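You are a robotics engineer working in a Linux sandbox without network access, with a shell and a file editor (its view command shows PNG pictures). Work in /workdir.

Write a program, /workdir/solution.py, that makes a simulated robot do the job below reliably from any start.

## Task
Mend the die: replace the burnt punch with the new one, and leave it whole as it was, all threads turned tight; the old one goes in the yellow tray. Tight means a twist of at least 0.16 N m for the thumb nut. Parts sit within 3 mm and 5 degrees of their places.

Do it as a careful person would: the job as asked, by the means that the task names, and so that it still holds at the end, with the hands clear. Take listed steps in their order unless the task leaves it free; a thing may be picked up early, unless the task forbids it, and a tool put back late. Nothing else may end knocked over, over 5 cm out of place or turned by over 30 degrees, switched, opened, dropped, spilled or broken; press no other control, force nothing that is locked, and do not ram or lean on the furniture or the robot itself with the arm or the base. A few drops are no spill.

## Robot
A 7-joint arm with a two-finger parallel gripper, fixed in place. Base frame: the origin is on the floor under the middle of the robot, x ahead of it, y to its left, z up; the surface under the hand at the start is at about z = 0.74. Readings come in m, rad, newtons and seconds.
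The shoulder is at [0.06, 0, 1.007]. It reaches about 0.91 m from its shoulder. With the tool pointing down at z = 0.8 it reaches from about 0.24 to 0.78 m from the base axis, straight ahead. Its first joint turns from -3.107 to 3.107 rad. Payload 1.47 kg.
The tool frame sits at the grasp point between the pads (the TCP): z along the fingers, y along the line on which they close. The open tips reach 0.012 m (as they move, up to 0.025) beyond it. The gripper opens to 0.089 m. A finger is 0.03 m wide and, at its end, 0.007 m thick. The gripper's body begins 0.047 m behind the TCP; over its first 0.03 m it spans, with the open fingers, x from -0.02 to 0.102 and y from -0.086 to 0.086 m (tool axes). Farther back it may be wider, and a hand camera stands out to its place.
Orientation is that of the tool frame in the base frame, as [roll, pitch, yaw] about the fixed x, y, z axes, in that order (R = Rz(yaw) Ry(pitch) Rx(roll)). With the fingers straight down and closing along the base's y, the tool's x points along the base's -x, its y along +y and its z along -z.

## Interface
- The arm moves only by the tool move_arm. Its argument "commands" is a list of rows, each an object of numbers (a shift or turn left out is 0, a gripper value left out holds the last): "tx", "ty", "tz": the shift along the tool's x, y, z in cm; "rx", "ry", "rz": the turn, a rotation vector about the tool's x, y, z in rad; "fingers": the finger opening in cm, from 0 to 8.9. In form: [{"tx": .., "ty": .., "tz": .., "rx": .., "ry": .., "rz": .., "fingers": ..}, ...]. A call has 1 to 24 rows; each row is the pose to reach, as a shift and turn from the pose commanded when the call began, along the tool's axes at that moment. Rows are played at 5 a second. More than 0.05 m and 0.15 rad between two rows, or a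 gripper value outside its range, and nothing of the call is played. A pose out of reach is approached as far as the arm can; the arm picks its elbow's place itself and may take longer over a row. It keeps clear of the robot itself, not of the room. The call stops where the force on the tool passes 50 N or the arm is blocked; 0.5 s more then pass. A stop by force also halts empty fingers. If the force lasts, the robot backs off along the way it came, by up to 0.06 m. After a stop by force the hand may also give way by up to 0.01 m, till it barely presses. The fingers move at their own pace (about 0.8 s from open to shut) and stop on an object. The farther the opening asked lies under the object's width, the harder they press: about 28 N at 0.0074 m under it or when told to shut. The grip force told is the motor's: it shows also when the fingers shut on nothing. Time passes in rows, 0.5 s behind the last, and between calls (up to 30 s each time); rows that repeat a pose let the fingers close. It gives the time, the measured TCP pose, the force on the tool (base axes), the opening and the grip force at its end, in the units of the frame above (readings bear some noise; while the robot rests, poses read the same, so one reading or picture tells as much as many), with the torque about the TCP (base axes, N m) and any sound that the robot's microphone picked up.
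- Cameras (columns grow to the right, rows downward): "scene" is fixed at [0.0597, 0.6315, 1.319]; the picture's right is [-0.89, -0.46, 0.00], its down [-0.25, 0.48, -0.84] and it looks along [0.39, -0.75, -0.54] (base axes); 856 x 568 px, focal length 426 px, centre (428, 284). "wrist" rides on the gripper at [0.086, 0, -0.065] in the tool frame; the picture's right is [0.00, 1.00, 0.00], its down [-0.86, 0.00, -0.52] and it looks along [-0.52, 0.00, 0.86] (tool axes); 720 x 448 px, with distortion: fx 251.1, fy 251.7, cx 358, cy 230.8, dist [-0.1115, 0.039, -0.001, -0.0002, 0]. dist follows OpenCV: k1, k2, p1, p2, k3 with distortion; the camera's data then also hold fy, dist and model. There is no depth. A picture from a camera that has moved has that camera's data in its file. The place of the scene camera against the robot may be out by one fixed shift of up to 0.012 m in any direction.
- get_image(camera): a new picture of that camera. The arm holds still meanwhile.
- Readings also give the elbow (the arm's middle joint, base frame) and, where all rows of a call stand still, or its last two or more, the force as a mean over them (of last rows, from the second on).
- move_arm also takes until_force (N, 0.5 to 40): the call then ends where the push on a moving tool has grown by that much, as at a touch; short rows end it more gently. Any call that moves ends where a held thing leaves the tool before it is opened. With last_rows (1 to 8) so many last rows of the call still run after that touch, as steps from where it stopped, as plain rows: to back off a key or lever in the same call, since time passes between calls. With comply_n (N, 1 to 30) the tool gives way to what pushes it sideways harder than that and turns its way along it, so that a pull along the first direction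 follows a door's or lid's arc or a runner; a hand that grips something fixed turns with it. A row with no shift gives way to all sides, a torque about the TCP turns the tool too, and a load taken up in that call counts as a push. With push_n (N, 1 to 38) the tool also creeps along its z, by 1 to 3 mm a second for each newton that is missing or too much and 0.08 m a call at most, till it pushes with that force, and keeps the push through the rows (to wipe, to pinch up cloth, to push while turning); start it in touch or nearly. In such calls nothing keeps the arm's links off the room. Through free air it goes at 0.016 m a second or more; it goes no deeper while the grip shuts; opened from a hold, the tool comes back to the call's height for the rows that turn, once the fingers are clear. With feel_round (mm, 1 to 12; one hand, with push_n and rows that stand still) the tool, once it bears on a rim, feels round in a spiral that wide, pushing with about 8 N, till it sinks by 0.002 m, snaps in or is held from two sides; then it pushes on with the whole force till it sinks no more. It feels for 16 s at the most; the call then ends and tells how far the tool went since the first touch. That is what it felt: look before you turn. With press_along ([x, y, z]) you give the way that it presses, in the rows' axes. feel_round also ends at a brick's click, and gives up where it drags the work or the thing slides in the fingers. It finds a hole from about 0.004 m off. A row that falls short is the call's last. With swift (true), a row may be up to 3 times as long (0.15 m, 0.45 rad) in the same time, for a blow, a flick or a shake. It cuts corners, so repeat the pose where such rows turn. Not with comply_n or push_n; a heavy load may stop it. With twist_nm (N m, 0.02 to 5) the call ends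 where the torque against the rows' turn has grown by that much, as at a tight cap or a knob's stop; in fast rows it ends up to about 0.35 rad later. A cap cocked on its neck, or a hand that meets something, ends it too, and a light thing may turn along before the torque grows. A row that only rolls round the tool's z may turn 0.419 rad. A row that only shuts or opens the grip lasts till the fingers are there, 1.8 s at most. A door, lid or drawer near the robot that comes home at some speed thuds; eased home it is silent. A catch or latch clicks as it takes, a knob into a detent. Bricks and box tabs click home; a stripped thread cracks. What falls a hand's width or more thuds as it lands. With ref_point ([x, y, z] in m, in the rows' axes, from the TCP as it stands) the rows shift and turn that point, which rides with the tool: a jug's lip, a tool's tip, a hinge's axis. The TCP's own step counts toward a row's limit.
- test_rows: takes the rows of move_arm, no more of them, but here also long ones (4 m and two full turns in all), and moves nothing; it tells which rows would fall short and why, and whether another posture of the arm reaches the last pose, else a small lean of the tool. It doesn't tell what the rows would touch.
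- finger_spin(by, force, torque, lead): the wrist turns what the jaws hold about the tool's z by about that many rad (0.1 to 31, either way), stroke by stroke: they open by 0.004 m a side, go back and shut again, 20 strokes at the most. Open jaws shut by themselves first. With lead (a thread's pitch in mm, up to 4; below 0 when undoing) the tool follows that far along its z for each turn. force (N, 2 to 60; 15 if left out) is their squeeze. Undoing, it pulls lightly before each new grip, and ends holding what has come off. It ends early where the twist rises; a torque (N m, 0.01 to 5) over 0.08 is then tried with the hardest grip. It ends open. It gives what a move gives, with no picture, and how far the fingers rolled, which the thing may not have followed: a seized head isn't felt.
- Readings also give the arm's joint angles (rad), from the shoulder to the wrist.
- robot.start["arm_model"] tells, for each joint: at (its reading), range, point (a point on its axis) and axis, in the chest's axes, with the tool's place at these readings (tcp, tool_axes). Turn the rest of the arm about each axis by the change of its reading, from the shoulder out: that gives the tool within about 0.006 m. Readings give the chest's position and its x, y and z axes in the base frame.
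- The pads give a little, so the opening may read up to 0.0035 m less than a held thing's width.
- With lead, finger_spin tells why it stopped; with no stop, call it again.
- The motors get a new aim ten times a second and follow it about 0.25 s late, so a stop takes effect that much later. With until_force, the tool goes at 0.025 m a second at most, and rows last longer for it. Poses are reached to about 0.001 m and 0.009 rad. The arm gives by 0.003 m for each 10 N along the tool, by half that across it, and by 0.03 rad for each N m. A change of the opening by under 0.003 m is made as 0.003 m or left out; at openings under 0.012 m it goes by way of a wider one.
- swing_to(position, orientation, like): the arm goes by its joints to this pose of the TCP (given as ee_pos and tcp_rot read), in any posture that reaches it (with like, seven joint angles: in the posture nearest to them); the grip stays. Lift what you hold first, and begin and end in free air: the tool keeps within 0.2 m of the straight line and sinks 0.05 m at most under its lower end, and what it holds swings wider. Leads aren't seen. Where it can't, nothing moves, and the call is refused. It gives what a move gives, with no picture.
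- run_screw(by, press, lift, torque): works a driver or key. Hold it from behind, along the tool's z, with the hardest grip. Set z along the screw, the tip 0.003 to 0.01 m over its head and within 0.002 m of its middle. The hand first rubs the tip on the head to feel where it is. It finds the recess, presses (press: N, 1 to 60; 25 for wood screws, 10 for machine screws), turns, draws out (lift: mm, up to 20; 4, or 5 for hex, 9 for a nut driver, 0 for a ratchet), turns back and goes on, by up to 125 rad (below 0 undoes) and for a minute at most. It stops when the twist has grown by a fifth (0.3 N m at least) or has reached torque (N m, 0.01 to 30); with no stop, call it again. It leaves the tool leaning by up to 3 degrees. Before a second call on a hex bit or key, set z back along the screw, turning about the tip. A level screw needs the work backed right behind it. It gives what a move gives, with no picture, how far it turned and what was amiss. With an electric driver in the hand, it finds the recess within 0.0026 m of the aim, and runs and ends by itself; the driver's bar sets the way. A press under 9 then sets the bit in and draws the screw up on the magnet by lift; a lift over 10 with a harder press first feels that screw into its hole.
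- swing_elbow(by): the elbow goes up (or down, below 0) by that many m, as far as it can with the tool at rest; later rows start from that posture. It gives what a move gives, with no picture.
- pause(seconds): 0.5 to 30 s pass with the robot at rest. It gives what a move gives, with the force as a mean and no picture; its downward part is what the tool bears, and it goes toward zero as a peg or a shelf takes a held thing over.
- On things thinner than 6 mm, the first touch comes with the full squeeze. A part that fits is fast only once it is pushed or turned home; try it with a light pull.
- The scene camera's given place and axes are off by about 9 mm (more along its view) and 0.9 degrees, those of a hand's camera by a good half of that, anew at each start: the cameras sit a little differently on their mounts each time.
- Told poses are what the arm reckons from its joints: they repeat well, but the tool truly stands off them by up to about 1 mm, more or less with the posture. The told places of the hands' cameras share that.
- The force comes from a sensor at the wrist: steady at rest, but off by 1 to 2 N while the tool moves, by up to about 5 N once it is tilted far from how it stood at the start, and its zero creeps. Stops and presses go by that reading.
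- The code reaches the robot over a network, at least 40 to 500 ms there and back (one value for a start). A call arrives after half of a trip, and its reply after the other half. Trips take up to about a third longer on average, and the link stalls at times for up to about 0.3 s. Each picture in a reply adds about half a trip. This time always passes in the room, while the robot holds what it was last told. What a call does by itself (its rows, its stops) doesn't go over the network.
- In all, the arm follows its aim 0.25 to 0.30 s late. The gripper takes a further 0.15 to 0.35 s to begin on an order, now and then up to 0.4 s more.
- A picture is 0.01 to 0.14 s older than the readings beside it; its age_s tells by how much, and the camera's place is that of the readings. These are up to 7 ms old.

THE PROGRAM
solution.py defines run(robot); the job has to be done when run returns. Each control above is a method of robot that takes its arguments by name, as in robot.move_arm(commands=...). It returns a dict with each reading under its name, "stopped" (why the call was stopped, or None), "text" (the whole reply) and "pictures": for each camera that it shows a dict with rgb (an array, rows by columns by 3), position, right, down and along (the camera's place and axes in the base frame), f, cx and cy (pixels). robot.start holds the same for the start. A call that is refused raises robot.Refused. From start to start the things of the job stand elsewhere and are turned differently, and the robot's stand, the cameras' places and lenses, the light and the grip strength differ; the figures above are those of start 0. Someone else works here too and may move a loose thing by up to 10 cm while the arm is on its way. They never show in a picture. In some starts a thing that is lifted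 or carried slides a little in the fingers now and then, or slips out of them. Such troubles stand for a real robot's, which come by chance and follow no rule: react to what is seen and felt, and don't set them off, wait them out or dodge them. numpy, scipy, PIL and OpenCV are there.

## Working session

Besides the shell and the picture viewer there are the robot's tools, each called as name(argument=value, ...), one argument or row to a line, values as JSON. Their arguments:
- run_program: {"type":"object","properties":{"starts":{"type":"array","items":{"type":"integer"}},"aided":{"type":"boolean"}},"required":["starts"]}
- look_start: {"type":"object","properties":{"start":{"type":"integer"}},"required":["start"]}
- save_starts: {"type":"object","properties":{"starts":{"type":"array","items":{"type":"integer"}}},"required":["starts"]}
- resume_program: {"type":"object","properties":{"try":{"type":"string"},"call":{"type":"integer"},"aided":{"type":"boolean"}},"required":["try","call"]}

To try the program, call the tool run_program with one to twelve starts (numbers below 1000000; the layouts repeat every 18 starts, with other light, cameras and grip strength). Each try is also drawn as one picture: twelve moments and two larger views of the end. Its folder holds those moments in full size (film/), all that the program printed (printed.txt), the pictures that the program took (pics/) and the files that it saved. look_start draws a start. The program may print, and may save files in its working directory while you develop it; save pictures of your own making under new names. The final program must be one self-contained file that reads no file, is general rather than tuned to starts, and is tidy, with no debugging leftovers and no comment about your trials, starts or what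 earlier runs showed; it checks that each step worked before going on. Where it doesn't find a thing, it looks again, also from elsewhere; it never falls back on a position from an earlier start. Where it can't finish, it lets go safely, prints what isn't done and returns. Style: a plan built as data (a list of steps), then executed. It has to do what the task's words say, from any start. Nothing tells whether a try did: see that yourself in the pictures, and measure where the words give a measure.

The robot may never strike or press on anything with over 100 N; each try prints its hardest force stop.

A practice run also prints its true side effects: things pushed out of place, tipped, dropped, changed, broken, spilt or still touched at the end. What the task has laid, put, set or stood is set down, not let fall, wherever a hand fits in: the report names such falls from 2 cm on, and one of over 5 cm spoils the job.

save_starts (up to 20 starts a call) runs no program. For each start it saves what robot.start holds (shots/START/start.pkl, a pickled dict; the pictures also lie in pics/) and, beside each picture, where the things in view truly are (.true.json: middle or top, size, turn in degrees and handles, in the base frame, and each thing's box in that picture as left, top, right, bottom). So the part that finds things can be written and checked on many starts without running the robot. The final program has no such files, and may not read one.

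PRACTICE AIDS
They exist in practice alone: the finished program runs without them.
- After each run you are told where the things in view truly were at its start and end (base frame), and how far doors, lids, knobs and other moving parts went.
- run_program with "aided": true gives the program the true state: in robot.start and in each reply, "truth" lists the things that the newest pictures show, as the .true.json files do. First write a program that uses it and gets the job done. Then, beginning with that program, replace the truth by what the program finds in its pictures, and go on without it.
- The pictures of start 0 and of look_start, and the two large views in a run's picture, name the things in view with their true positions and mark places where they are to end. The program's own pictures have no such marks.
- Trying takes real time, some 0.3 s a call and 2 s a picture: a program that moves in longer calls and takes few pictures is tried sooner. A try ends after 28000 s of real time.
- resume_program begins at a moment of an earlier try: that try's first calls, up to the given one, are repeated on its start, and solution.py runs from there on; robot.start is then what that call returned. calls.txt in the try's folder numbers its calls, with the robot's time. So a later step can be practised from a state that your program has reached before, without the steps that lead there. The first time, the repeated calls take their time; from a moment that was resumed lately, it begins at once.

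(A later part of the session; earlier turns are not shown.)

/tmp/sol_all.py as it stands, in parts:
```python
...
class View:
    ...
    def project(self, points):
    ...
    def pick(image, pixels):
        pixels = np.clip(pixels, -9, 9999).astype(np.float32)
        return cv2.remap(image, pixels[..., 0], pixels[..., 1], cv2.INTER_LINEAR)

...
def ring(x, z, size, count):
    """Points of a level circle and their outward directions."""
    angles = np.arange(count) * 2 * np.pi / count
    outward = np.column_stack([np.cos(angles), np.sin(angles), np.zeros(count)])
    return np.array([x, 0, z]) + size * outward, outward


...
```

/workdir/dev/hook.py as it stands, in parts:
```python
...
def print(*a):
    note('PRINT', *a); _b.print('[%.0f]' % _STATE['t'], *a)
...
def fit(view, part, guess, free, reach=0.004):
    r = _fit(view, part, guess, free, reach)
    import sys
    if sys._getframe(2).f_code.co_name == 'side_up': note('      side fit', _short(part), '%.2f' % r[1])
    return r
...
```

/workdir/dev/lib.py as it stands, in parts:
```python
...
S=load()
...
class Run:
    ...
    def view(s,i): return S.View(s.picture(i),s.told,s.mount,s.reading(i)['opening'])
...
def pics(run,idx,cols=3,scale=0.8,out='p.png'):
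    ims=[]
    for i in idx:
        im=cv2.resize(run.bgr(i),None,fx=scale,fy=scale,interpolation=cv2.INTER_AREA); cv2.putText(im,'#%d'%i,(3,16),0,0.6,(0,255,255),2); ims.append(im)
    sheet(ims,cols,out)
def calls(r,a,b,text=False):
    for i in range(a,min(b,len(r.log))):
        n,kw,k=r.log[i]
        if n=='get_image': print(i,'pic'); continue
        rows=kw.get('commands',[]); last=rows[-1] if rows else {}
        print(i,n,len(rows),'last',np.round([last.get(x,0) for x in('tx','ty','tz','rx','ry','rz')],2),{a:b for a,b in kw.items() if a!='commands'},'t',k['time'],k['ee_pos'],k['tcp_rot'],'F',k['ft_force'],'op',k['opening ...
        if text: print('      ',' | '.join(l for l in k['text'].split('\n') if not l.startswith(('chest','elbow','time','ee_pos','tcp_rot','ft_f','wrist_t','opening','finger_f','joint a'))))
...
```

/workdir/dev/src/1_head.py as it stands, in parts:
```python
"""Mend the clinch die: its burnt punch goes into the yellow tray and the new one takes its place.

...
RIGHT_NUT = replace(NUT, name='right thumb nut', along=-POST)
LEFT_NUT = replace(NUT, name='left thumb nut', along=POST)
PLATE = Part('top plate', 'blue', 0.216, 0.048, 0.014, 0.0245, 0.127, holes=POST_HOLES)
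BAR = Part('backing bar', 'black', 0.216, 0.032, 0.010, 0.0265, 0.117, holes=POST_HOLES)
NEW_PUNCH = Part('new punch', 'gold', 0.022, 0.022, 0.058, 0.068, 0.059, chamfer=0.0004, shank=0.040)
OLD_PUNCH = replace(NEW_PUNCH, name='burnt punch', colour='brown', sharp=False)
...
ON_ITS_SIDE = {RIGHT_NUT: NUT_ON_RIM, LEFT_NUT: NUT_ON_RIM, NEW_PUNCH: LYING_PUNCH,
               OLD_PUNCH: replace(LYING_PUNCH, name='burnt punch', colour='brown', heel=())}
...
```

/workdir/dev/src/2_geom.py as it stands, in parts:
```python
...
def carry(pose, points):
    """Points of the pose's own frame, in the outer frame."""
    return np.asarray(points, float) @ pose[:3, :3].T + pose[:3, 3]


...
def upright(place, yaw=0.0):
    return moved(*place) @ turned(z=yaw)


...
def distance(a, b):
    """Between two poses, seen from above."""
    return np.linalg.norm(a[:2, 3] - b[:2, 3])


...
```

```bash
cd /workdir/runs; for s in 12 15; do echo "--- $s"; sed -n '/== flip/,$p' 020_start$s/notes.txt | cut -c1-230 | head -48; done
```

```text
--- 12
[ 183 #77] == flip
[ 190 #80]    sight right thumb nut -> [<right thumb nut [0.43   0.3402 0.7399]/[0. 0. 0.] 2.20>, <thumb nut(side) [0.4315 0.3463 0.7399]/[ 0.  0. 80.] 0.79>, <thumb nut(side) [0.436  0.3373 0.7399]/[  0.   0. 152.] 0.79>, <thumb 
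[ 195 #82]    sight right thumb nut -> [<right thumb nut [0.43   0.3402 0.7399]/[0. 0. 0.] 2.20>, <thumb nut(side) [0.4315 0.3462 0.7399]/[ 0.  0. 80.] 0.79>, <thumb nut(side) [0.436  0.3372 0.7399]/[  0.   0. 152.] 0.79>, <thumb 
[ 195 #82]    find right thumb nut -> <right thumb nut [0.43   0.3402 0.7399]/[0. 0. 0.] 2.20> 
[ 195 #82]    best_hold <thumb nut(face) [0.43   0.3402 0.7399]/[0. 0. 0.] 2.20> -> [0.418  0.337  0.7688]/[-180.    14.3 -165. ] 
[ 215 #89] PRINT flip: the thumb nut is not where it was
[ 225 #93]    sight right thumb nut -> [<right thumb nut [0.4298 0.3401 0.7399]/[0. 0. 0.] 2.20>, <thumb nut(side) [0.4285 0.3462 0.7399]/[  0.   0. 100.] 0.79>, <thumb nut(side) [0.424  0.3372 0.7399]/[ 0.  0. 28.] 0.79>, <thumb 
[ 231 #95]    sight right thumb nut -> [<right thumb nut [0.4299 0.3401 0.7399]/[0. 0. 0.] 2.20>, <thumb nut(side) [0.4313 0.3461 0.7399]/[ 0.  0. 80.] 0.79>, <thumb nut(side) [0.4358 0.3371 0.7399]/[  0.   0. 152.] 0.79>, <thumb 
[ 231 #95]    find right thumb nut -> <right thumb nut [0.4299 0.3401 0.7399]/[0. 0. 0.] 2.20> 
[ 231 #95]    best_hold <thumb nut(face) [0.4299 0.3401 0.7399]/[0. 0. 0.] 2.20> -> [0.4191 0.3463 0.7688]/[180.   14.3 150. ] 
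[ 256 #104]    swing [0.5875 0.0902 1.0149]/[180.  -75.7  -0.1] -> None [ 0.22  0.04  0.67  1.89 -0.29  1.19 -1.63]
[ 265 #107]    bring -> [0.5875 0.0902 0.9095]/[180.  -75.7  -0.1] [-0.005   0.      0.0315]/[180.   14.3   0. ]
[ 271 #110]    release -> None z 0.9099
[ 273 #111] == start the right thumb nut
[ 278 #113]    swing [0.5319 0.0764 1.0129]/[180.    0.    9.2] -> None [0.03 0.   0.13 1.9  0.   1.24 0.  ]
[ 280 #115]       TRUE ['thumb nut [-0.003  0.002  0.157] tilt 90']
[ 280 #115]    sight right thumb nut -> [<thumb nut(side) [0.6063 0.0871 0.8809]/[0. 0. 4.] 0.98>, <thumb nut(side) [0.6048 0.0766 0.8809]/[  0.   0. 176.] 0.61>, <thumb nut(side) [0.6063 0.0976 0.8809]/[  0.   0. 176.] 0.58>] 
[ 286 #117]    sight right thumb nut -> [<thumb nut(side) [0.6063 0.0871 0.8809]/[0. 0. 4.] 0.99>] 
[ 286 #117]    find right thumb nut -> <thumb nut(side) [0.6063 0.0871 0.8809]/[0. 0. 4.] 0.99> 
[ 286 #117]    best_hold <thumb nut(side) [0.6063 0.0871 0.8809]/[0. 0. 4.] 0.99> -> [0.6187 0.088  0.9093]/[180.   14.3   4. ] 
[ 290 #119] PRINT start the right thumb nut: the thumb nut is not where it was
[ 293 #121]    sight right thumb nut -> [<thumb nut(side) [0.6063 0.0856 0.8809]/[  0.   0. 176.] 0.98>, <thumb nut(side) [0.6063 0.0961 0.8809]/[0. 0. 4.] 0.67>, <thumb nut(side) [0.4743 0.1576 0.7399]/[ 0.  0. 64.] 0.66>, <thumb
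[ 299 #123]    sight right thumb nut -> [<thumb nut(side) [0.6063 0.0871 0.8809]/[0. 0. 4.] 0.99>] 
[ 299 #123]    find right thumb nut -> <thumb nut(side) [0.6063 0.0871 0.8809]/[0. 0. 4.] 0.99> 
[ 299 #123]    best_hold <thumb nut(side) [0.6063 0.0871 0.8809]/[0. 0. 4.] 0.99> -> None 
[ 299 #123]    best_hold <thumb nut(side) [0.6063 0.0871 0.8809]/[0. 0. 4.] 0.99> -> [0.6064 0.0872 0.9104]/[180.  -25.8   4. ] 
[ 302 #125]    free_place right thumb nut -> None {'right thumb nut': [0.24, 0.18]}
[ 326 #134]    bring -> [0.4303 0.3306 0.7697]/[180.  -26.   41.8] [-0.0134  0.      0.0267]/[180. -26.   0.]
[ 332 #137]    release -> None z 0.7696
[ 339 #141]       TRUE ['thumb nut [0.246 0.182 0.016] tilt 90']
[ 339 #141]    sight right thumb nut -> [<thumb nut(side) [0.427  0.3348 0.7399]/[ 0.  0. 44.] 0.98>, <thumb nut(side) [0.4225 0.3438 0.7399]/[ 0.  0. 64.] 0.64>, <thumb nut(side) [0.4315 0.3258 0.7399]/[ 0.  0. 24.] 0.58>, <thumb
[ 345 #143]    sight right thumb nut -> [<thumb nut(side) [0.427  0.3348 0.7399]/[ 0.  0. 44.] 0.98>] 
[ 345 #143]    find right thumb nut -> <thumb nut(side) [0.427  0.3348 0.7399]/[ 0.  0. 44.] 0.98> 
[ 345 #143]    best_hold <thumb nut(side) [0.427  0.3348 0.7399]/[ 0.  0. 44.] 0.98> -> [0.4359 0.3435 0.7683]/[180.   14.3  44. ] 
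[ 355 #146] PRINT start the right thumb nut: the thumb nut is not where it was
[ 360 #149]    sight right thumb nut -> [<thumb nut(side) [0.4255 0.3363 0.7399]/[ 0.  0. 44.] 0.98>, <thumb nut(side) [0.43   0.3273 0.7399]/[ 0.  0. 24.] 0.67>, <thumb nut(side) [0.4165 0.3408 0.7399]/[ 0.  0. 56.] 0.55>] 
[ 366 #151]    sight right thumb nut -> [<thumb nut(side) [0.427  0.3348 0.7399]/[ 0.  0. 44.] 0.98>] 
[ 366 #151]    find right thumb nut -> <thumb nut(side) [0.427  0.3348 0.7399]/[ 0.  0. 44.] 0.98> 
[ 366 #151]    best_hold <thumb nut(side) [0.427  0.3348 0.7399]/[ 0.  0. 44.] 0.98> -> None 
[ 366 #151]    best_hold <thumb nut(side) [0.427  0.3348 0.7399]/[ 0.  0. 44.] 0.98> -> [0.4271 0.3349 0.7694]/[180.  -25.8  44. ] 
[ 370 #153]    free_place right thumb nut -> None {'right thumb nut': [0.18, 0.19]}
[ 401 #164]    bring -> [0.4201 0.2705 0.7697]/[180.  -25.7  36.9] [-0.0132  0.      0.0268]/[180.  -25.7   0. ]
[ 407 #167]    release -> None z 0.7696
[ 414 #171]       TRUE ['thumb nut [0.182 0.189 0.015] tilt 90']
[ 414 #171]    sight right thumb nut -> [<thumb nut(side) [0.4199 0.2718 0.7399]/[ 0.  0. 36.] 0.98>, <thumb nut(side) [0.4904 0.1383 0.7399]/[ 0.  0. 28.] 0.88>, <thumb nut(side) [0.4244 0.2628 0.7399]/[ 0.  0. 28.] 0.65>, <thumb
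[ 420 #173]    sight right thumb nut -> [<thumb nut(side) [0.4199 0.2718 0.7399]/[ 0.  0. 36.] 0.98>] 
[ 420 #173]    find right thumb nut -> <thumb nut(side) [0.4199 0.2718 0.7399]/[ 0.  0. 36.] 0.98> 
[ 420 #173]    best_hold <thumb nut(side) [0.4199 0.2718 0.7399]/[ 0.  0. 36.] 0.98> -> [0.43   0.2791 0.7683]/[180.   14.3  36. ] 
--- 15
[ 170 #78] == flip
[ 176 #81]    sight right thumb nut -> [<right thumb nut [ 0.6894 -0.039   0.7404]/[0. 0. 0.] 2.18>, <thumb nut(side) [ 0.6942 -0.0347  0.7404]/[ 0.  0. 40.] 0.79>, <thumb nut(side) [ 0.6882 -0.0452  0.7404]/[ 0.  0. 80.] 0.79>, <
[ 182 #83]    sight right thumb nut -> [<right thumb nut [ 0.6894 -0.039   0.7404]/[0. 0. 0.] 2.20>, <thumb nut(side) [ 0.6909 -0.045   0.7404]/[  0.   0. 100.] 0.79>, <thumb nut(side) [ 0.6954 -0.036   0.7404]/[ 0.  0. 28.] 0.79>
[ 182 #83]    find right thumb nut -> <right thumb nut [ 0.6894 -0.039   0.7404]/[0. 0. 0.] 2.20> 
[ 182 #83]    best_hold <thumb nut(face) [ 0.6894 -0.039   0.7404]/[0. 0. 0.] 2.20> -> [ 0.6805 -0.0302  0.7693]/[180.   14.3 135. ] 
[ 200 #90] PRINT flip: the thumb nut is not where it was
[ 209 #94]    sight right thumb nut -> [<right thumb nut [ 0.6894 -0.0391  0.7404]/[0. 0. 0.] 2.20>, <thumb nut(side) [ 0.6909 -0.045   0.7404]/[  0.   0. 100.] 0.79>, <thumb nut(side) [ 0.6954 -0.036   0.7404]/[ 0.  0. 28.] 0.79>
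[ 214 #96]    sight right thumb nut -> [<right thumb nut [ 0.6894 -0.039   0.7404]/[0. 0. 0.] 2.20>, <thumb nut(side) [ 0.6909 -0.0451  0.7404]/[  0.   0. 100.] 0.79>, <thumb nut(side) [ 0.6954 -0.0361  0.7404]/[ 0.  0. 28.] 0.79>
[ 214 #96]    find right thumb nut -> <right thumb nut [ 0.6894 -0.039   0.7404]/[0. 0. 0.] 2.20> 
[ 214 #96]    best_hold <thumb nut(face) [ 0.6894 -0.039   0.7404]/[0. 0. 0.] 2.20> -> [ 0.6786 -0.0452  0.7693]/[-180.    14.3 -150. ] 
[ 240 #106]    swing [ 0.6206 -0.3522  1.0154]/[180.  -75.6 -45. ] -> None [-0.09  0.34 -0.04  1.53  0.19  1.08  2.41]
[ 248 #109]    bring -> [ 0.6206 -0.3522  0.9104]/[180.  -75.6 -45. ] [-0.0054  0.      0.0316]/[180.   14.4   0. ]
[ 254 #112]    release -> None z 0.9087
[ 255 #113] == start the right thumb nut
[ 261 #115]    swing [ 0.5689 -0.3264  1.0134]/[180.    0.  -32.7] -> None [-0.57  0.46  0.    1.29 -0.    1.39  0.  ]
[ 263 #117]       TRUE ['thumb nut [0.004 0.002 0.157] tilt 90']
[ 263 #117]    sight right thumb nut -> [<thumb nut(side) [ 0.6368 -0.3624  0.8814]/[  0.   0. 136.] 0.98>, <thumb nut(side) [ 0.6413 -0.3534  0.8814]/[  0.   0. 156.] 0.62>, <thumb nut(side) [ 0.6278 -0.3669  0.8814]/[  0.   0. 1
[ 268 #119]    sight right thumb nut -> [<thumb nut(side) [ 0.6383 -0.3624  0.8814]/[  0.   0. 136.] 0.99>] 
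[ 268 #119]    find right thumb nut -> <thumb nut(side) [ 0.6383 -0.3624  0.8814]/[  0.   0. 136.] 0.99> 
[ 268 #119]    best_hold <thumb nut(side) [ 0.6383 -0.3624  0.8814]/[  0.   0. 136.] 0.99> -> None 
[ 268 #119]    best_hold <thumb nut(side) [ 0.6383 -0.3624  0.8814]/[  0.   0. 136.] 0.99> -> [ 0.6421 -0.3661  0.9088]/[180.   -8.6 -44. ] 
[ 272 #121]    free_place right thumb nut -> None {'right thumb nut': [0.27, 0.195]}
[ 279 #126] PRINT start the right thumb nut: the thumb nut is not where it was
[ 283 #129]    sight right thumb nut -> [<thumb nut(side) [ 0.6368 -0.3639  0.8814]/[  0.   0. 136.] 0.99>, <thumb nut(side) [ 0.6443 -0.3564  0.8814]/[  0.   0. 140.] 0.66>, <thumb nut(side) [ 0.6278 -0.3684  0.8814]/[  0.   0. 1
[ 289 #131]    sight right thumb nut -> [<thumb nut(side) [ 0.6383 -0.3624  0.8814]/[  0.   0. 136.] 1.00>] 
[ 289 #131]    find right thumb nut -> <thumb nut(side) [ 0.6383 -0.3624  0.8814]/[  0.   0. 136.] 1.00> 
[ 289 #131]    best_hold <thumb nut(side) [ 0.6383 -0.3624  0.8814]/[  0.   0. 136.] 1.00> -> None 
[ 289 #131]    best_hold <thumb nut(side) [ 0.6383 -0.3624  0.8814]/[  0.   0. 136.] 1.00> -> None 
[ 291 #133] PRINT start the right thumb nut: the thumb nut lies where the hand cannot get at it
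[ 294 #135]    sight right thumb nut -> [<thumb nut(side) [ 0.6383 -0.3624  0.8814]/[  0.   0. 136.] 0.99>, <thumb nut(side) [ 0.6293 -0.3669  0.8814]/[  0.   0. 116.] 0.64>, <thumb nut(side) [ 0.6428 -0.3534  0.8814]/[  0.   0. 1
[ 300 #137]    sight right thumb nut -> [<thumb nut(side) [ 0.6383 -0.3624  0.8814]/[  0.   0. 136.] 1.00>] 
[ 300 #137]    find right thumb nut -> <thumb nut(side) [ 0.6383 -0.3624  0.8814]/[  0.   0. 136.] 1.00> 
[ 300 #137]    best_hold <thumb nut(side) [ 0.6383 -0.3624  0.8814]/[  0.   0. 136.] 1.00> -> None 
[ 300 #137]    best_hold <thumb nut(side) [ 0.6383 -0.3624  0.8814]/[  0.   0. 136.] 1.00> -> [ 0.6421 -0.3661  0.9088]/[180.   -8.6 -44. ] 
[ 303 #139]    free_place right thumb nut -> None {'right thumb nut': [0.27, 0.195]}
[ 310 #144] PRINT start the right thumb nut: the thumb nut is not where it was
[ 314 #147]    sight right thumb nut -> [<thumb nut(side) [ 0.6368 -0.3639  0.8814]/[  0.   0. 136.] 0.99>, <thumb nut(side) [ 0.6413 -0.3549  0.8814]/[  0.   0. 152.] 0.65>, <thumb nut(side) [ 0.6278 -0.3684  0.8814]/[  0.   0. 1
[ 319 #149]    sight right thumb nut -> [<thumb nut(side) [ 0.6383 -0.3624  0.8814]/[  0.   0. 136.] 1.00>] 
[ 319 #149]    find right thumb nut -> <thumb nut(side) [ 0.6383 -0.3624  0.8814]/[  0.   0. 136.] 1.00> 
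[ 319 #149]    best_hold <thumb nut(side) [ 0.6383 -0.3624  0.8814]/[  0.   0. 136.] 1.00> -> None 
[ 319 #149]    best_hold <thumb nut(side) [ 0.6383 -0.3624  0.8814]/[  0.   0. 136.] 1.00> -> None 
[ 322 #151] PRINT start the right thumb nut: the thumb nut lies where the hand cannot get at it
[ 324 #153]    sight right thumb nut -> [<thumb nut(side) [ 0.6383 -0.3624  0.8814]/[  0.   0. 136.] 0.99>, <thumb nut(side) [ 0.6293 -0.3669  0.8814]/[  0.   0. 124.] 0.64>, <thumb nut(side) [ 0.6428 -0.3534  0.8814]/[  0.   0. 1
[ 330 #155]    sight right thumb nut -> [<thumb nut(side) [ 0.6383 -0.3624  0.8814]/[  0.   0. 136.] 0.99>] 
[ 330 #155]    find right thumb nut -> <thumb nut(side) [ 0.6383 -0.3624  0.8814]/[  0.   0. 136.] 0.99> 
[ 330 #155]    best_hold <thumb nut(side) [ 0.6383 -0.3624  0.8814]/[  0.   0. 136.] 0.99> -> None 
[ 330 #155]    best_hold <thumb nut(side) [ 0.6383 -0.3624  0.8814]/[  0.   0. 136.] 0.99> -> [ 0.6421 -0.3661  0.9088]/[180.   -8.6 -44. ] 
[ 333 #157]    free_place right thumb nut -> None {'right thumb nut': [0.27, 0.195]}
```

```bash
cd /workdir/dev; python -c "
from lib import *
r=Run('020_start12'); print([i for i in r.pics if 80<i<150]); calls(r,100,113)
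pics(r,[85,88,118,145,100,129][:6] if 0 else [i for i in r.pics if i in (84,85,86,87,88,118,145,97,98,99,100,127,128,129)][:9],3,0.7)"; grep -n "swing" ../runs/020_start12/calls.txt | head
```

```text
[81, 85, 88, 92, 94, 97, 100, 114, 116, 118, 120, 122, 124, 126, 129, 140, 142, 145, 148]
100 pic
101 move_arm 2 last [0. 0. 0. 0. 0. 0.] {} t 251.6 [0.419, 0.3465, 0.7691] [3.142, 0.25, 2.62] F [-0.4, 0.4, 0.5] op 0.0315 [0.34, 0.461, 0.508, 2.133, -0.773, 0.688, -1.192] 
102 move_arm 4 last [-0.37 -0.   -1.45 -0.   -0.    0.  ] {'until_force': 20} t 253.3 [0.4191, 0.3464, 0.7841] [3.142, 0.25, 2.62] F [-0.2, 0.6, -0.2] op 0.0315 [0.325, 0.426, 0.531, 2.138, -0.735, 0.71, -1.225] 
103 move_arm 9 last [ -5.72  -0.   -22.39  -0.    -0.     0.  ] {} t 256.1 [0.4188, 0.3461, 1.0152] [3.142, 0.25, 2.62] F [-0.4, 0.5, -0.3] op 0.0315 [0.216, 0.04, 0.668, 1.89, -0.293, 1.194, -1.63] 
104 move_arm 20 last [-20.49 -11.38  11.22  -1.11   0.14   2.05] {} t 261.4 [0.5588, 0.1343, 0.956] [2.374, -0.935, 0.86] F [-1.0, 0.6, 0.3] op 0.0315 [-1.34, -0.984, 1.452, 2.67, -0.539, -0.712, 0.885] 
105 move_arm 6 last [-1.84  3.99  3.25 -0.03  0.19  0.47] {} t 263.5 [0.5876, 0.0904, 0.9447] [3.138, -1.321, 0.002] F [-1.7, 0.7, 0.4] op 0.0315 [-1.665, -1.07, 1.765, 2.653, -0.08, -1.044, 1.1] 
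106 move_arm 3 last [-1.29  0.01  0.32  0.   -0.    0.  ] {'until_force': 10} t 265.2 [0.5876, 0.0902, 0.9313] [3.137, -1.321, 0.004] F [-1.0, 0.8, 0.6] op 0.0315 [-1.686, -1.117, 1.803, 2.646, -0.047, -1.066, 1.126] 
107 move_arm 4 last [-1.35 -0.    0.34 -0.   -0.    0.  ] {'until_force': 4} t 267.0 [0.5878, 0.0899, 0.9171] [3.136, -1.319, 0.003] F [-1.4, 0.7, 0.8] op 0.0315 [-1.709, -1.154, 1.85, 2.637, -0.003, -1.086, 1.134] 
108 move_arm 12 last [-2.23 -0.    0.57 -0.   -0.    0.  ] {'until_force': 4} t 269.2 [0.5878, 0.0899, 0.9099] [3.136, -1.321, 0.003] F [-0.9, 0.6, 1.8] op 0.0315 [-1.719, -1.173, 1.874, 2.632, 0.021, -1.096, 1.14] stopped in row 7: the force on the tool changed by as much a
109 move_arm 2 last [0. 0. 0. 0. 0. 0.] {} t 271.2 [0.5878, 0.0899, 0.9099] [3.138, -1.321, 0.001] F [-1.2, 0.5, 1.5] op 0.0459 [-1.719, -1.173, 1.874, 2.632, 0.021, -1.096, 1.14] 
110 move_arm 4 last [ 3.39  0.   -0.87 -0.   -0.    0.  ] {} t 273.0 [0.5874, 0.0901, 0.9448] [3.138, -1.321, 0.0] F [-1.2, 0.9, 1.4] op 0.0459 [-1.665, -1.073, 1.763, 2.655, -0.082, -1.045, 1.105] 
111 move_arm 4 last [ 6.59  0.   -1.68 -0.    0.   -0.  ] {} t 274.8 [0.5873, 0.0898, 1.0126] [3.136, -1.321, 0.004] F [-1.1, 0.8, 1.0] op 0.0459 [-1.517, -0.901, 1.504, 2.658, -0.286, -0.904, 1.056] 
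112 swing_to 0 last [0 0 0 0 0 0] {'position': [0.5318592194695535, 0.076395309661619, 1.012852388586946], 'like': [0.16050997408871936, 0.3, 0.0, 1.7, 0.0, 1.2, 0.0], 'orientation': [3.141592653589793, 0.0, 0.16050997408871925]} t 278.3 [0.5313, 0.0767, 1.0128] [-3.14, 0.004, 0.159] F [-0.4, 0.1, 0.4] op 0.0459 [0.03, 0.003, 0.131, 1.904, 0.002, 1.237, 0.002] 
112:112 278.3 s swing_to
177:177 435.3 s swing_to
293:293 719.1 s swing_to
```

View /workdir/v/p.png

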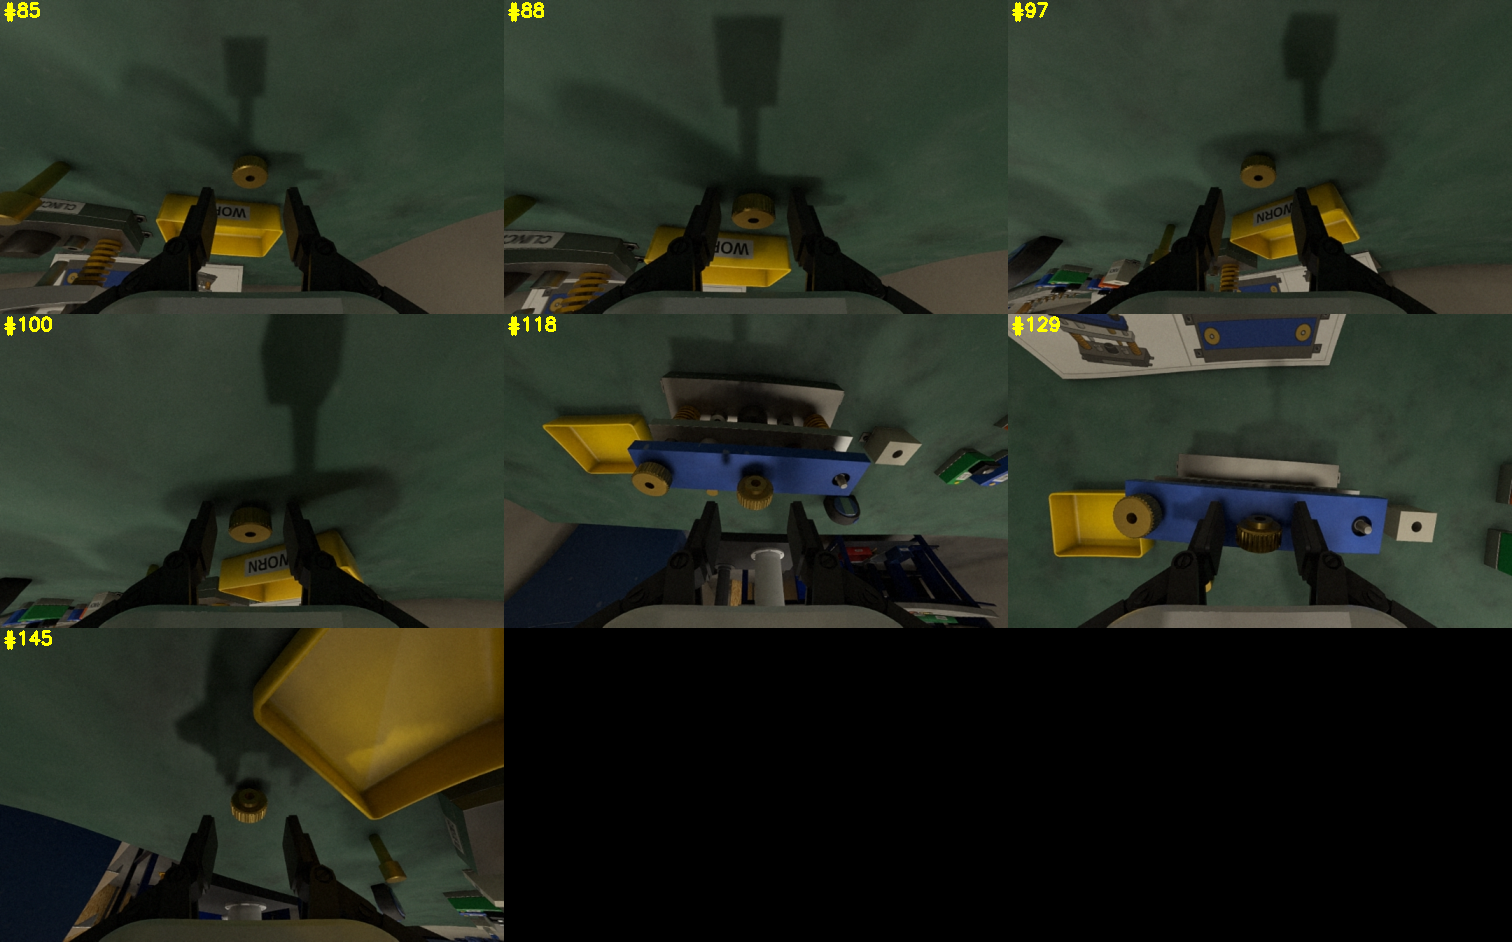

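```bash
cd /workdir/dev; cat > t.py <<'E'
from lib import *
import re
shapes={'right thumb nut':S.NUT,'left thumb nut':S.NUT,'new punch':S.NEW_PUNCH,'burnt punch':S.OLD_PUNCH,'thumb nut(side)':S.NUT_ON_RIM,'thumb nut(face)':S.NUT,'new punch(side)':S.LYING_PUNCH,'burnt punch(side)':S.ON_ITS_SIDE[S.OLD_PUNCH],'right thumb nut(side)':S.NUT_ON_RIM,'left thumb nut(side)':S.NUT_ON_RIM}
for name in sorted(glob.glob('/workdir/runs/019_*')+glob.glob('/workdir/runs/020_*')):
    r=Run(name.split('/')[-1]); out=[]; last=-1
    for m in re.finditer(r'#(\d+)\]    best_hold <(.*?) \[(.*?)\]/\[(.*?)\] ([\d.]+)> -> \[(.*?)\]/\[(.*?)\]',r.txt):
        n=int(m[1]); sh=shapes.get(m[2])
        if sh is None or float(m[5])==0: continue
        pose=S.upright(np.array(m[3].split(),float),np.radians(np.array(m[4].split(),float)[2])); tp=np.array(m[6].split(),float)
        for i in [i for i in r.pics if n<=i<n+14]:
            v=r.view(i)
            if np.linalg.norm(v.tool[:2,3]-tp[:2])>0.003 or v.tool[2,3]>tp[2]+0.045: continue
            inner=S.carry(pose,S.ring(0,sh.height,0.35*min(sh.length,sh.width),16)[0])
            c=np.mean(v.pick(v.colour[sh.colour],v.project(inner[None])))
            t=''
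            if sh.sharp:
                p,met=S.fit(v,sh,pose,'x y'); t=' m%.2f d%.1f'%(met,1000*S.distance(p,pose))
            out.append('%d %s p%.0f c%.2f%s'%(i,m[2].replace('thumb ','').replace('right ','').replace('left ',''),float(m[7].split()[1]),c,t))
    print(name.split('/')[-1],' | '.join(out))
E
python t.py
```

```text
019_start0 228 new punch p0 c1.00 m1.00 d0.9 | 231 new punch p0 c1.00 m0.74 d1.0 | 244 new punch p0 c1.00 m0.97 d7.3 | 247 new punch p0 c1.00 m0.35 d6.4 | 255 new punch p0 c1.00 m0.94 d7.2 | 255 new punch p0 c1.00 m0.94 d7.1 | 258 new punch p0 c1.00 m0.26 d5.2 | 266 new punch p0 c1.00 m1.00 d7.1 | 266 new punch p0 c1.00 m1.00 d7.2 | 269 new punch p0 c1.00 m0.29 d1.7 | 277 new punch p0 c1.00 m1.00 d7.2 | 277 new punch p0 c1.00 m1.00 d7.1 | 280 new punch p0 c0.99 m0.42 d6.7 | 288 new punch p0 c1.00 m0.97 d6.9 | 288 new punch p0 c1.00 m0.97 d7.3 | 291 new punch p0 c1.00 m0.23 d3.1
019_start1 101 nut p0 c1.00 m0.88 d0.5 | 104 nut p0 c1.00 m0.89 d0.3 | 173 nut p0 c1.00 m0.86 d0.5 | 185 nut p0 c1.00 m0.86 d0.4 | 197 nut p0 c1.00 m0.83 d0.4 | 209 nut p0 c1.00 m0.86 d0.6 | 221 nut p0 c1.00 m0.89 d0.6
019_start2 155 nut p0 c0.91 m0.54 d0.7 | 158 nut p0 c0.70 m0.54 d1.0 | 168 nut p0 c0.97 m0.54 d0.6 | 171 nut p0 c0.60 m0.56 d0.8 | 181 nut p0 c0.98 m0.57 d0.6 | 184 nut p0 c0.62 m0.54 d0.7 | 194 nut p0 c0.97 m0.55 d0.5 | 197 nut p0 c0.53 m0.54 d0.6 | 207 nut p0 c0.99 m0.54 d1.0 | 210 nut p0 c0.64 m0.56 d1.0
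019_start3 150 nut p0 c1.00 m0.95 d2.0 | 153 nut p0 c1.00 m1.00 d3.0 | 226 new punch p0 c1.00 m0.91 d0.6 | 229 new punch p0 c1.00 m0.87 d0.1 | 241 new punch p0 c1.00 m0.94 d0.7 | 244 new punch p0 c1.00 m0.87 d0.4 | 320 nut p0 c1.00 m0.85 d0.5 | 323 nut p0 c1.00 m0.89 d0.2 | 389 nut p0 c1.00 m0.88 d0.5 | 392 nut p0 c1.00 m0.91 d0.3 | 409 nut p0 c0.95 m0.56 d0.2 | 412 nut p0 c0.54 m0.56 d0.4 | 422 nut p0 c0.95 m0.53 d0.5 | 425 nut p0 c0.61 m0.55 d0.3 | 435 nut p0 c0.97 m0.56 d0.4 | 438 nut p0 c0.57 m0.55 d0.1 | 448 nut p0 c0.96 m0.58 d0.2 | 451 nut p0 c0.63 m0.53 d0.5 | 461 nut p0 c0.91 m0.53 d0.3 | 464 nut p0 c0.54 m0.55 d0.4
019_start4 153 nut p0 c0.99 m0.57 d0.5 | 156 nut p0 c0.62 m0.55 d1.0 | 166 nut p0 c0.97 m0.55 d0.4 | 169 nut p0 c0.65 m0.55 d0.8 | 179 nut p0 c1.00 m0.57 d0.5 | 182 nut p0 c0.60 m0.55 d0.7 | 192 nut p0 c1.00 m0.58 d0.7 | 195 nut p0 c0.65 m0.56 d1.0 | 205 nut p0 c1.00 m0.55 d0.7 | 208 nut p0 c0.65 m0.55 d0.8
019_start6 148 nut p0 c1.00 m0.88 d0.2 | 151 nut p0 c1.00 m0.86 d0.6 | 164 nut p0 c1.00 m0.89 d0.3 | 167 nut p0 c1.00 m0.78 d0.1 | 235 burnt punch p-23 c0.99 | 238 burnt punch p-23 c0.99 | 261 new punch p0 c1.00 m1.00 d0.2 | 264 new punch p0 c1.00 m0.77 d0.2 | 279 new punch(side) p-43 c1.00 | 291 new punch(side) p-43 c1.00 | 303 new punch(side) p-43 c1.00 | 315 new punch(side) p-43 c1.00 | 327 new punch(side) p-43 c1.00
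019_start7 
019_start8 149 nut p0 c0.97 m0.74 d0.4 | 152 nut p0 c1.00 m0.89 d0.6 | 225 new punch p0 c0.96 m1.00 d0.3 | 228 new punch p0 c1.00 m0.94 d0.3 | 242 new punch(side) p0 c0.98 | 245 new punch(side) p0 c0.98 | 264 new punch(side) p-43 c1.00 | 276 new punch(side) p-43 c1.00 | 288 new punch(side) p-43 c1.00 | 300 new punch(side) p-43 c1.00 | 312 new punch(side) p-43 c1.00
020_start0 79 nut p0 c1.00 m0.92 d0.3 | 82 nut p0 c1.00 m0.97 d0.2 | 103 nut(face) p14 c1.00 m0.92 d0.3 | 106 nut(face) p14 c1.00 m0.97 d0.9 | 120 nut(face) p14 c1.00 m0.92 d0.3 | 123 nut(face) p14 c1.00 m0.98 d0.2 | 136 nut(face) p14 c1.00 m0.94 d0.2 | 139 nut(face) p14 c1.00 m0.90 d0.8 | 151 nut(face) p14 c1.00 m0.89 d0.2 | 154 nut(face) p14 c1.00 m0.94 d0.4 | 166 nut(face) p14 c1.00 m0.89 d0.4 | 169 nut(face) p14 c1.00 m0.89 d0.9 | 187 nut(side) p14 c0.95 | 195 nut(side) p-26 c1.00 | 198 nut(side) p-26 c0.99 | 206 nut(side) p14 c0.98 | 214 nut(side) p-26 c1.00 | 217 nut(side) p-26 c1.00 | 232 nut(face) p14 c0.55 m0.54 d0.7 | 235 nut(face) p14 c0.38 m0.52 d0.9 | 249 nut(face) p14 c0.58 m0.54 d0.5 | 252 nut(face) p14 c0.47 m0.53 d1.1 | 265 nut(side) p14 c1.00 | 268 nut(side) p14 c1.00 | 276 nut(side) p14 c0.81
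020_start12 85 nut(face) p14 c1.00 m0.92 d0.3 | 88 nut(face) p14 c1.00 m0.95 d0.5 | 97 nut(face) p14 c1.00 m0.90 d0.2 | 100 nut(face) p14 c1.00 m0.92 d0.4 | 118 nut(side) p14 c0.98 | 126 nut(side) p-26 c1.00 | 129 nut(side) p-26 c0.98 | 145 nut(side) p14 c0.96 | 155 nut(side) p-26 c0.98 | 158 nut(side) p-26 c0.99 | 175 nut(side) p14 c0.97 | 186 nut(side) p-26 c0.99 | 189 nut(side) p-26 c0.92 | 206 nut(side) p14 c0.99 | 216 nut(side) p-26 c0.92 | 219 nut(side) p-26 c0.95 | 236 nut(side) p14 c0.98 | 246 nut(side) p-26 c0.96 | 249 nut(side) p-26 c0.91 | 266 nut(side) p14 c0.98 | 276 nut(side) p-26 c0.96 | 279 nut(side) p-26 c0.96 | 298 nut(side) p14 c0.96 | 308 nut(side) p-26 c0.96 | 311 nut(side) p-26 c0.94 | 328 nut(side) p14 c0.99
020_start15 86 nut(face) p14 c1.00 m0.94 d0.3 | 89 nut(face) p14 c1.00 m0.94 d1.1 | 99 nut(face) p14 c1.00 m0.92 d0.4 | 102 nut(face) p14 c1.00 m1.00 d0.5 | 122 nut(side) p-9 c0.91 | 125 nut(side) p-9 c0.85 | 140 nut(side) p-9 c0.88 | 143 nut(side) p-9 c0.91 | 158 nut(side) p-9 c0.91 | 161 nut(side) p-9 c0.81 | 176 nut(side) p-9 c0.93 | 179 nut(side) p-9 c0.88
020_start8 87 nut(face) p14 c1.00 m0.94 d0.6 | 90 nut(face) p14 c1.00 m0.92 d0.6 | 108 nut(side) p14 c0.81 | 116 nut(side) p-26 c1.00 | 119 nut(side) p-26 c1.00 | 135 nut(side) p14 c0.91 | 145 nut(side) p-26 c0.97 | 148 nut(side) p-26 c0.90 | 164 nut(face) p14 c0.53 m0.54 d0.2 | 167 nut(face) p14 c0.42 m0.52 d0.5 | 185 nut(side) p14 c0.99 | 193 nut(side) p-26 c0.80 | 196 nut(side) p-26 c0.68 | 213 nut(face) p14 c0.49 m0.54 d0.5 | 216 nut(face) p14 c0.36 m0.52 d0.7 | 234 nut(side) p14 c0.97 | 242 nut(side) p-26 c0.93 | 245 nut(side) p-26 c0.75 | 261 nut(side) p14 c1.00 | 273 nut(side) p-26 c1.00 | 276 nut(side) p-26 c1.00 | 293 nut(side) p14 c0.99
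```

```bash
cd /workdir/runs; for s in 0 8; do echo "--- $s"; sed -n '/== flip/,$p' 020_start$s/notes.txt | grep -v "sight" | cut -c1-200 | head -70 | tail -58; done
```

```text
--- 0
[ 262 #124] PRINT flip: the thumb nut is not where it was
[ 283 #133]       side fit right thumb nut 0.91
[ 283 #133]       side fit thumb nut(face) 0.56
[ 283 #133]    side_up -> <right thumb nut [0.6392 0.0377 0.74  ]/[0. 0. 0.] 2.16> 
[ 283 #133]    find right thumb nut -> <right thumb nut [0.6392 0.0377 0.74  ]/[0. 0. 0.] 2.16> 
[ 283 #133]    best_hold <thumb nut(face) [0.6392 0.0377 0.74  ]/[0. 0. 0.] 2.16> -> [0.636  0.0497 0.7689]/[180.   14.3 105. ] 
[ 301 #140] PRINT flip: the thumb nut is not where it was
[ 321 #148]       side fit right thumb nut 0.88
[ 321 #148]       side fit thumb nut(face) 0.50
[ 321 #148]    side_up -> <right thumb nut [0.6393 0.038  0.74  ]/[0. 0. 0.] 2.20> 
[ 321 #148]    find right thumb nut -> <right thumb nut [0.6393 0.038  0.74  ]/[0. 0. 0.] 2.20> 
[ 321 #148]    best_hold <thumb nut(face) [0.6393 0.038  0.74  ]/[0. 0. 0.] 2.20> -> [0.6393 0.0255 0.7689]/[180.   14.3 -90. ] 
[ 338 #155] PRINT flip: the thumb nut is not where it was
[ 357 #163]       side fit right thumb nut 0.79
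[ 357 #163]       side fit thumb nut(face) 0.52
[ 357 #163]    side_up -> <right thumb nut [0.6391 0.0379 0.74  ]/[0. 0. 0.] 2.20> 
[ 357 #163]    find right thumb nut -> <right thumb nut [0.6391 0.0379 0.74  ]/[0. 0. 0.] 2.20> 
[ 357 #163]    best_hold <thumb nut(face) [0.6391 0.0379 0.74  ]/[0. 0. 0.] 2.20> -> [0.6454 0.0487 0.7689]/[180.   14.3  60. ] 
[ 380 #173]    swing [ 0.5852 -0.2466  1.015 ]/[180.  -75.8 -45. ] -> None [ 0.01  0.58  0.25  1.11 -0.32  1.64 -0.81]
[ 387 #176]    bring -> [ 0.5852 -0.2466  0.9092]/[180.  -75.8 -45. ] [-0.0048  0.      0.0312]/[180.   14.2   0. ]
[ 392 #179]    release -> None z 0.9084
[ 394 #180] == start the right thumb nut
[ 399 #182]    swing [ 0.5285 -0.2293  1.013 ]/[180.    0.  -26.1] -> None [-0.36  0.15 -0.1   1.73  0.01  1.26 -0.01]
[ 400 #184]       TRUE ['thumb nut [-0.004  0.001  0.157] tilt 90']
[ 406 #186]    find right thumb nut -> <thumb nut(side) [ 0.5968 -0.2626  0.881 ]/[  0.   0. 136.] 1.00> 
[ 406 #186]    best_hold <thumb nut(side) [ 0.5968 -0.2626  0.881 ]/[  0.   0. 136.] 1.00> -> [ 0.6058 -0.2713  0.9094]/[180.   14.3 -44. ] 
[ 409 #188] PRINT start the right thumb nut: the thumb nut is not where it was
[ 418 #192]    find right thumb nut -> <thumb nut(side) [ 0.5968 -0.2626  0.881 ]/[  0.   0. 136.] 0.99> 
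[ 418 #192]    best_hold <thumb nut(side) [ 0.5968 -0.2626  0.881 ]/[  0.   0. 136.] 0.99> -> None 
[ 418 #192]    best_hold <thumb nut(side) [ 0.5968 -0.2626  0.881 ]/[  0.   0. 136.] 0.99> -> [ 0.5969 -0.2627  0.9105]/[180.  -25.8 -44. ] 
[ 420 #194]    free_place right thumb nut -> None {'right thumb nut': [0.24, 0.19]}
[ 432 #201] STOP stopped in row 9: the held thing left the tool; the commanded pose is now the measured one [0.5972, -0.2625, 0.9527]
[ 432 #201] PRINT start the right thumb nut: the right thumb nut slipped out of the fingers
[ 435 #203]       TRUE ['thumb nut [0.009 0.005 0.157] tilt 90']
[ 440 #205]    find right thumb nut -> <thumb nut(side) [ 0.6039 -0.2508  0.881 ]/[  0.   0. 144.] 0.99> 
[ 440 #205]    best_hold <thumb nut(side) [ 0.6039 -0.2508  0.881 ]/[  0.   0. 144.] 0.99> -> [ 0.614  -0.2581  0.9094]/[180.   14.3 -36. ] 
[ 443 #207] PRINT start the right thumb nut: the thumb nut is not where it was
[ 450 #211]    find right thumb nut -> <thumb nut(side) [ 0.6039 -0.2508  0.881 ]/[  0.   0. 144.] 0.99> 
[ 450 #211]    best_hold <thumb nut(side) [ 0.6039 -0.2508  0.881 ]/[  0.   0. 144.] 0.99> -> None 
[ 450 #211]    best_hold <thumb nut(side) [ 0.6039 -0.2508  0.881 ]/[  0.   0. 144.] 0.99> -> [ 0.6041 -0.2509  0.9105]/[180.  -25.8 -36. ] 
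[ 453 #213]    free_place right thumb nut -> None {'right thumb nut': [0.24, 0.185]}
[ 467 #221] STOP stopped in row 10: the held thing left the tool; the commanded pose is now the measured one [0.6397, 0.0388, 0.9452]
[ 467 #221] HEARD ['heard: thud']
[ 467 #221] PRINT start the right thumb nut: the right thumb nut slipped out of the fingers
[ 469 #223]       TRUE ['thumb nut [0.23  0.19  0.009] tilt 180']
[ 482 #228]       side fit right thumb nut 0.48
[ 482 #228]       side fit thumb nut(face) 0.86
[ 482 #228]    side_up -> <thumb nut(face) [0.629  0.0348 0.74  ]/[0. 0. 0.] 2.05> 
[ 482 #228]    find right thumb nut -> <thumb nut(face) [0.629  0.0348 0.74  ]/[0. 0. 0.] 2.05> 
[ 482 #228]    best_hold <thumb nut(face) [0.629  0.0348 0.74  ]/[0. 0. 0.] 2.05> -> [0.6182 0.041  0.7689]/[180.   14.3 150. ] 
[ 502 #236] PRINT start the right thumb nut: the thumb nut is not where it was
[ 523 #245]       side fit right thumb nut 0.56
[ 523 #245]       side fit thumb nut(face) 0.97
[ 523 #245]    side_up -> <thumb nut(face) [0.629  0.0347 0.74  ]/[0. 0. 0.] 2.16> 
[ 523 #245]    find right thumb nut -> <thumb nut(face) [0.629  0.0347 0.74  ]/[0. 0. 0.] 2.16> 
[ 523 #245]    best_hold <thumb nut(face) [0.629  0.0347 0.74  ]/[0. 0. 0.] 2.16> -> [0.6202 0.0259 0.7689]/[-180.    14.3 -135. ] 
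[ 549 #256]    swing [ 0.5853 -0.2467  1.015 ]/[180.  -75.9 -45. ] -> None [-0.05  0.15  0.04  1.78  0.2   1.05  2.26]
[ 553 #257] STOP stopped in row 15: the held thing left the tool; the commanded pose is now the measured one [0.5947, -0.1741, 0.9635]
--- 8
[ 233 #109] PRINT start the right thumb nut: the thumb nut is not where it was
[ 240 #113]    find right thumb nut -> <thumb nut(side) [ 0.4927 -0.3658  0.8811]/[  0.   0. 136.] 0.95> 
[ 240 #113]    best_hold <thumb nut(side) [ 0.4927 -0.3658  0.8811]/[  0.   0. 136.] 0.95> -> None 
[ 240 #113]    best_hold <thumb nut(side) [ 0.4927 -0.3658  0.8811]/[  0.   0. 136.] 0.95> -> [ 0.4928 -0.3659  0.9106]/[180.  -25.8 -44. ] 
[ 243 #115]    free_place right thumb nut -> None {'right thumb nut': [0.25, 0.17]}
[ 245 #117]       TRUE ['thumb nut [0.002 0.001 0.157] tilt 90']
[ 265 #124]    bring -> [ 0.5517 -0.0716  0.7702]/[180.  -25.9  -8.3] [-0.0137  0.      0.0268]/[180.  -25.9   0. ]
[ 270 #127]    release -> None z 0.7703
[ 276 #131]       TRUE ['thumb nut [0.255 0.172 0.016] tilt 90']
[ 281 #133]    find right thumb nut -> <thumb nut(side) [ 0.551  -0.0685  0.7401]/[  0.   0. 168.] 0.98> 
[ 281 #133]    best_hold <thumb nut(side) [ 0.551  -0.0685  0.7401]/[  0.   0. 168.] 0.98> -> [ 0.5632 -0.0711  0.7685]/[180.   14.3 -12. ] 
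[ 290 #136] PRINT start the right thumb nut: the thumb nut is not where it was
[ 299 #141]    find right thumb nut -> <thumb nut(side) [ 0.551  -0.0685  0.7401]/[  0.   0. 172.] 0.98> 
[ 299 #141]    best_hold <thumb nut(side) [ 0.551  -0.0685  0.7401]/[  0.   0. 172.] 0.98> -> None 
[ 299 #141]    best_hold <thumb nut(side) [ 0.551  -0.0685  0.7401]/[  0.   0. 172.] 0.98> -> [ 0.5512 -0.0685  0.7696]/[180.  -25.8  -8. ] 
[ 303 #143]    free_place right thumb nut -> None {'right thumb nut': [0.19, 0.195]}
[ 322 #152] STOP stopped in row 4: the held thing left the tool; the commanded pose is now the measured one [0.5502, -0.0677, 0.9006]
[ 322 #152] PRINT start the right thumb nut: the right thumb nut slipped out of the fingers
[ 326 #155]       TRUE ['thumb nut [0.229 0.204 0.009] tilt 180']
[ 340 #160]       side fit right thumb nut 0.52
[ 340 #160]       side fit thumb nut(face) 0.92
[ 340 #160]    side_up -> <thumb nut(face) [ 0.5109 -0.0632  0.7401]/[0. 0. 0.] 2.19> 
[ 340 #160]    find right thumb nut -> <thumb nut(face) [ 0.5109 -0.0632  0.7401]/[0. 0. 0.] 2.19> 
[ 340 #160]    best_hold <thumb nut(face) [ 0.5109 -0.0632  0.7401]/[0. 0. 0.] 2.19> -> [ 0.5021 -0.0544  0.769 ]/[180.   14.3 135. ] 
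[ 365 #171]    swing [ 0.4785 -0.353   1.0151]/[180.  -75.6 -45.1] -> None [-0.27 -0.26  0.2   2.22 -0.14  0.98 -2.36]
[ 375 #174]    bring -> [ 0.4785 -0.353   0.9091]/[180.  -75.6 -45.1] [-0.0045  0.      0.0307]/[180.   14.4   0. ]
[ 380 #177]    release -> None z 0.9084
[ 386 #180]    swing [ 0.4332 -0.3176  1.0131]/[180.    0.  -40.4] -> None [-0.96  0.04  0.26  1.86 -0.01  1.24  0.  ]
[ 388 #182]       TRUE ['thumb nut [0.002 0.001 0.157] tilt 90']
[ 394 #184]    find right thumb nut -> <thumb nut(side) [ 0.4942 -0.3673  0.8811]/[  0.   0. 136.] 0.94> 
[ 394 #184]    best_hold <thumb nut(side) [ 0.4942 -0.3673  0.8811]/[  0.   0. 136.] 0.94> -> [ 0.5032 -0.3759  0.9095]/[180.   14.3 -44. ] 
[ 397 #186] PRINT start the right thumb nut: the thumb nut is not where it was
[ 405 #190]    find right thumb nut -> <thumb nut(side) [ 0.4942 -0.3673  0.8811]/[  0.   0. 136.] 0.92> 
[ 405 #190]    best_hold <thumb nut(side) [ 0.4942 -0.3673  0.8811]/[  0.   0. 136.] 0.92> -> None 
[ 405 #190]    best_hold <thumb nut(side) [ 0.4942 -0.3673  0.8811]/[  0.   0. 136.] 0.92> -> [ 0.4943 -0.3674  0.9106]/[180.  -25.8 -44. ] 
[ 408 #192]    free_place right thumb nut -> None {'right thumb nut': [0.25, 0.17]}
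[ 411 #194]       TRUE ['thumb nut [0.002 0.001 0.157] tilt 90']
[ 426 #201] STOP stopped in row 5: the held thing left the tool; the commanded pose is now the measured one [0.5515, -0.0711, 0.8887]
[ 426 #201] HEARD ['heard: thud']
[ 426 #201] PRINT start the right thumb nut: the right thumb nut slipped out of the fingers
[ 429 #204]       TRUE ['thumb nut [0.185 0.251 0.009] tilt 180']
[ 443 #209]       side fit right thumb nut 0.53
[ 443 #209]       side fit thumb nut(face) 0.92
[ 443 #209]    side_up -> <thumb nut(face) [ 0.4477 -0.0609  0.7401]/[0. 0. 0.] 2.19> 
[ 443 #209]    find right thumb nut -> <thumb nut(face) [ 0.4477 -0.0609  0.7401]/[0. 0. 0.] 2.19> 
[ 443 #209]    best_hold <thumb nut(face) [ 0.4477 -0.0609  0.7401]/[0. 0. 0.] 2.19> -> [ 0.4369 -0.0671  0.769 ]/[-180.    14.3 -150. ] 
[ 470 #220]    swing [ 0.4787 -0.3531  1.0151]/[180.  -75.5 -45.1] -> None [-1.06 -0.6   0.64  2.37  0.6   1.19  1.93]
[ 478 #223]    bring -> [ 0.4787 -0.3531  0.9093]/[180.  -75.5 -45.1] [-0.0048  0.      0.0306]/[180.   14.5   0. ]
[ 483 #226]    release -> None z 0.9092
[ 490 #229]    swing [ 0.4332 -0.3176  1.0131]/[180.    0.  -40.4] -> None [-0.98  0.04  0.28  1.86 -0.01  1.24  0.01]
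[ 491 #231]       TRUE ['thumb nut [0.001 0.002 0.157] tilt 90']
[ 496 #233]    find right thumb nut -> <thumb nut(side) [ 0.4942 -0.3688  0.8811]/[  0.   0. 136.] 0.95> 
[ 496 #233]    best_hold <thumb nut(side) [ 0.4942 -0.3688  0.8811]/[  0.   0. 136.] 0.95> -> [ 0.5032 -0.3774  0.9095]/[180.   14.3 -44. ] 
[ 499 #235] PRINT start the right thumb nut: the thumb nut is not where it was
[ 506 #239]    find right thumb nut -> <thumb nut(side) [ 0.4927 -0.3673  0.8811]/[  0.   0. 136.] 0.96> 
[ 506 #239]    best_hold <thumb nut(side) [ 0.4927 -0.3673  0.8811]/[  0.   0. 136.] 0.96> -> None 
[ 506 #239]    best_hold <thumb nut(side) [ 0.4927 -0.3673  0.8811]/[  0.   0. 136.] 0.96> -> [ 0.4928 -0.3674  0.9106]/[180.  -25.8 -44. ] 
[ 509 #241]    free_place right thumb nut -> None {'right thumb nut': [0.25, 0.17]}
```

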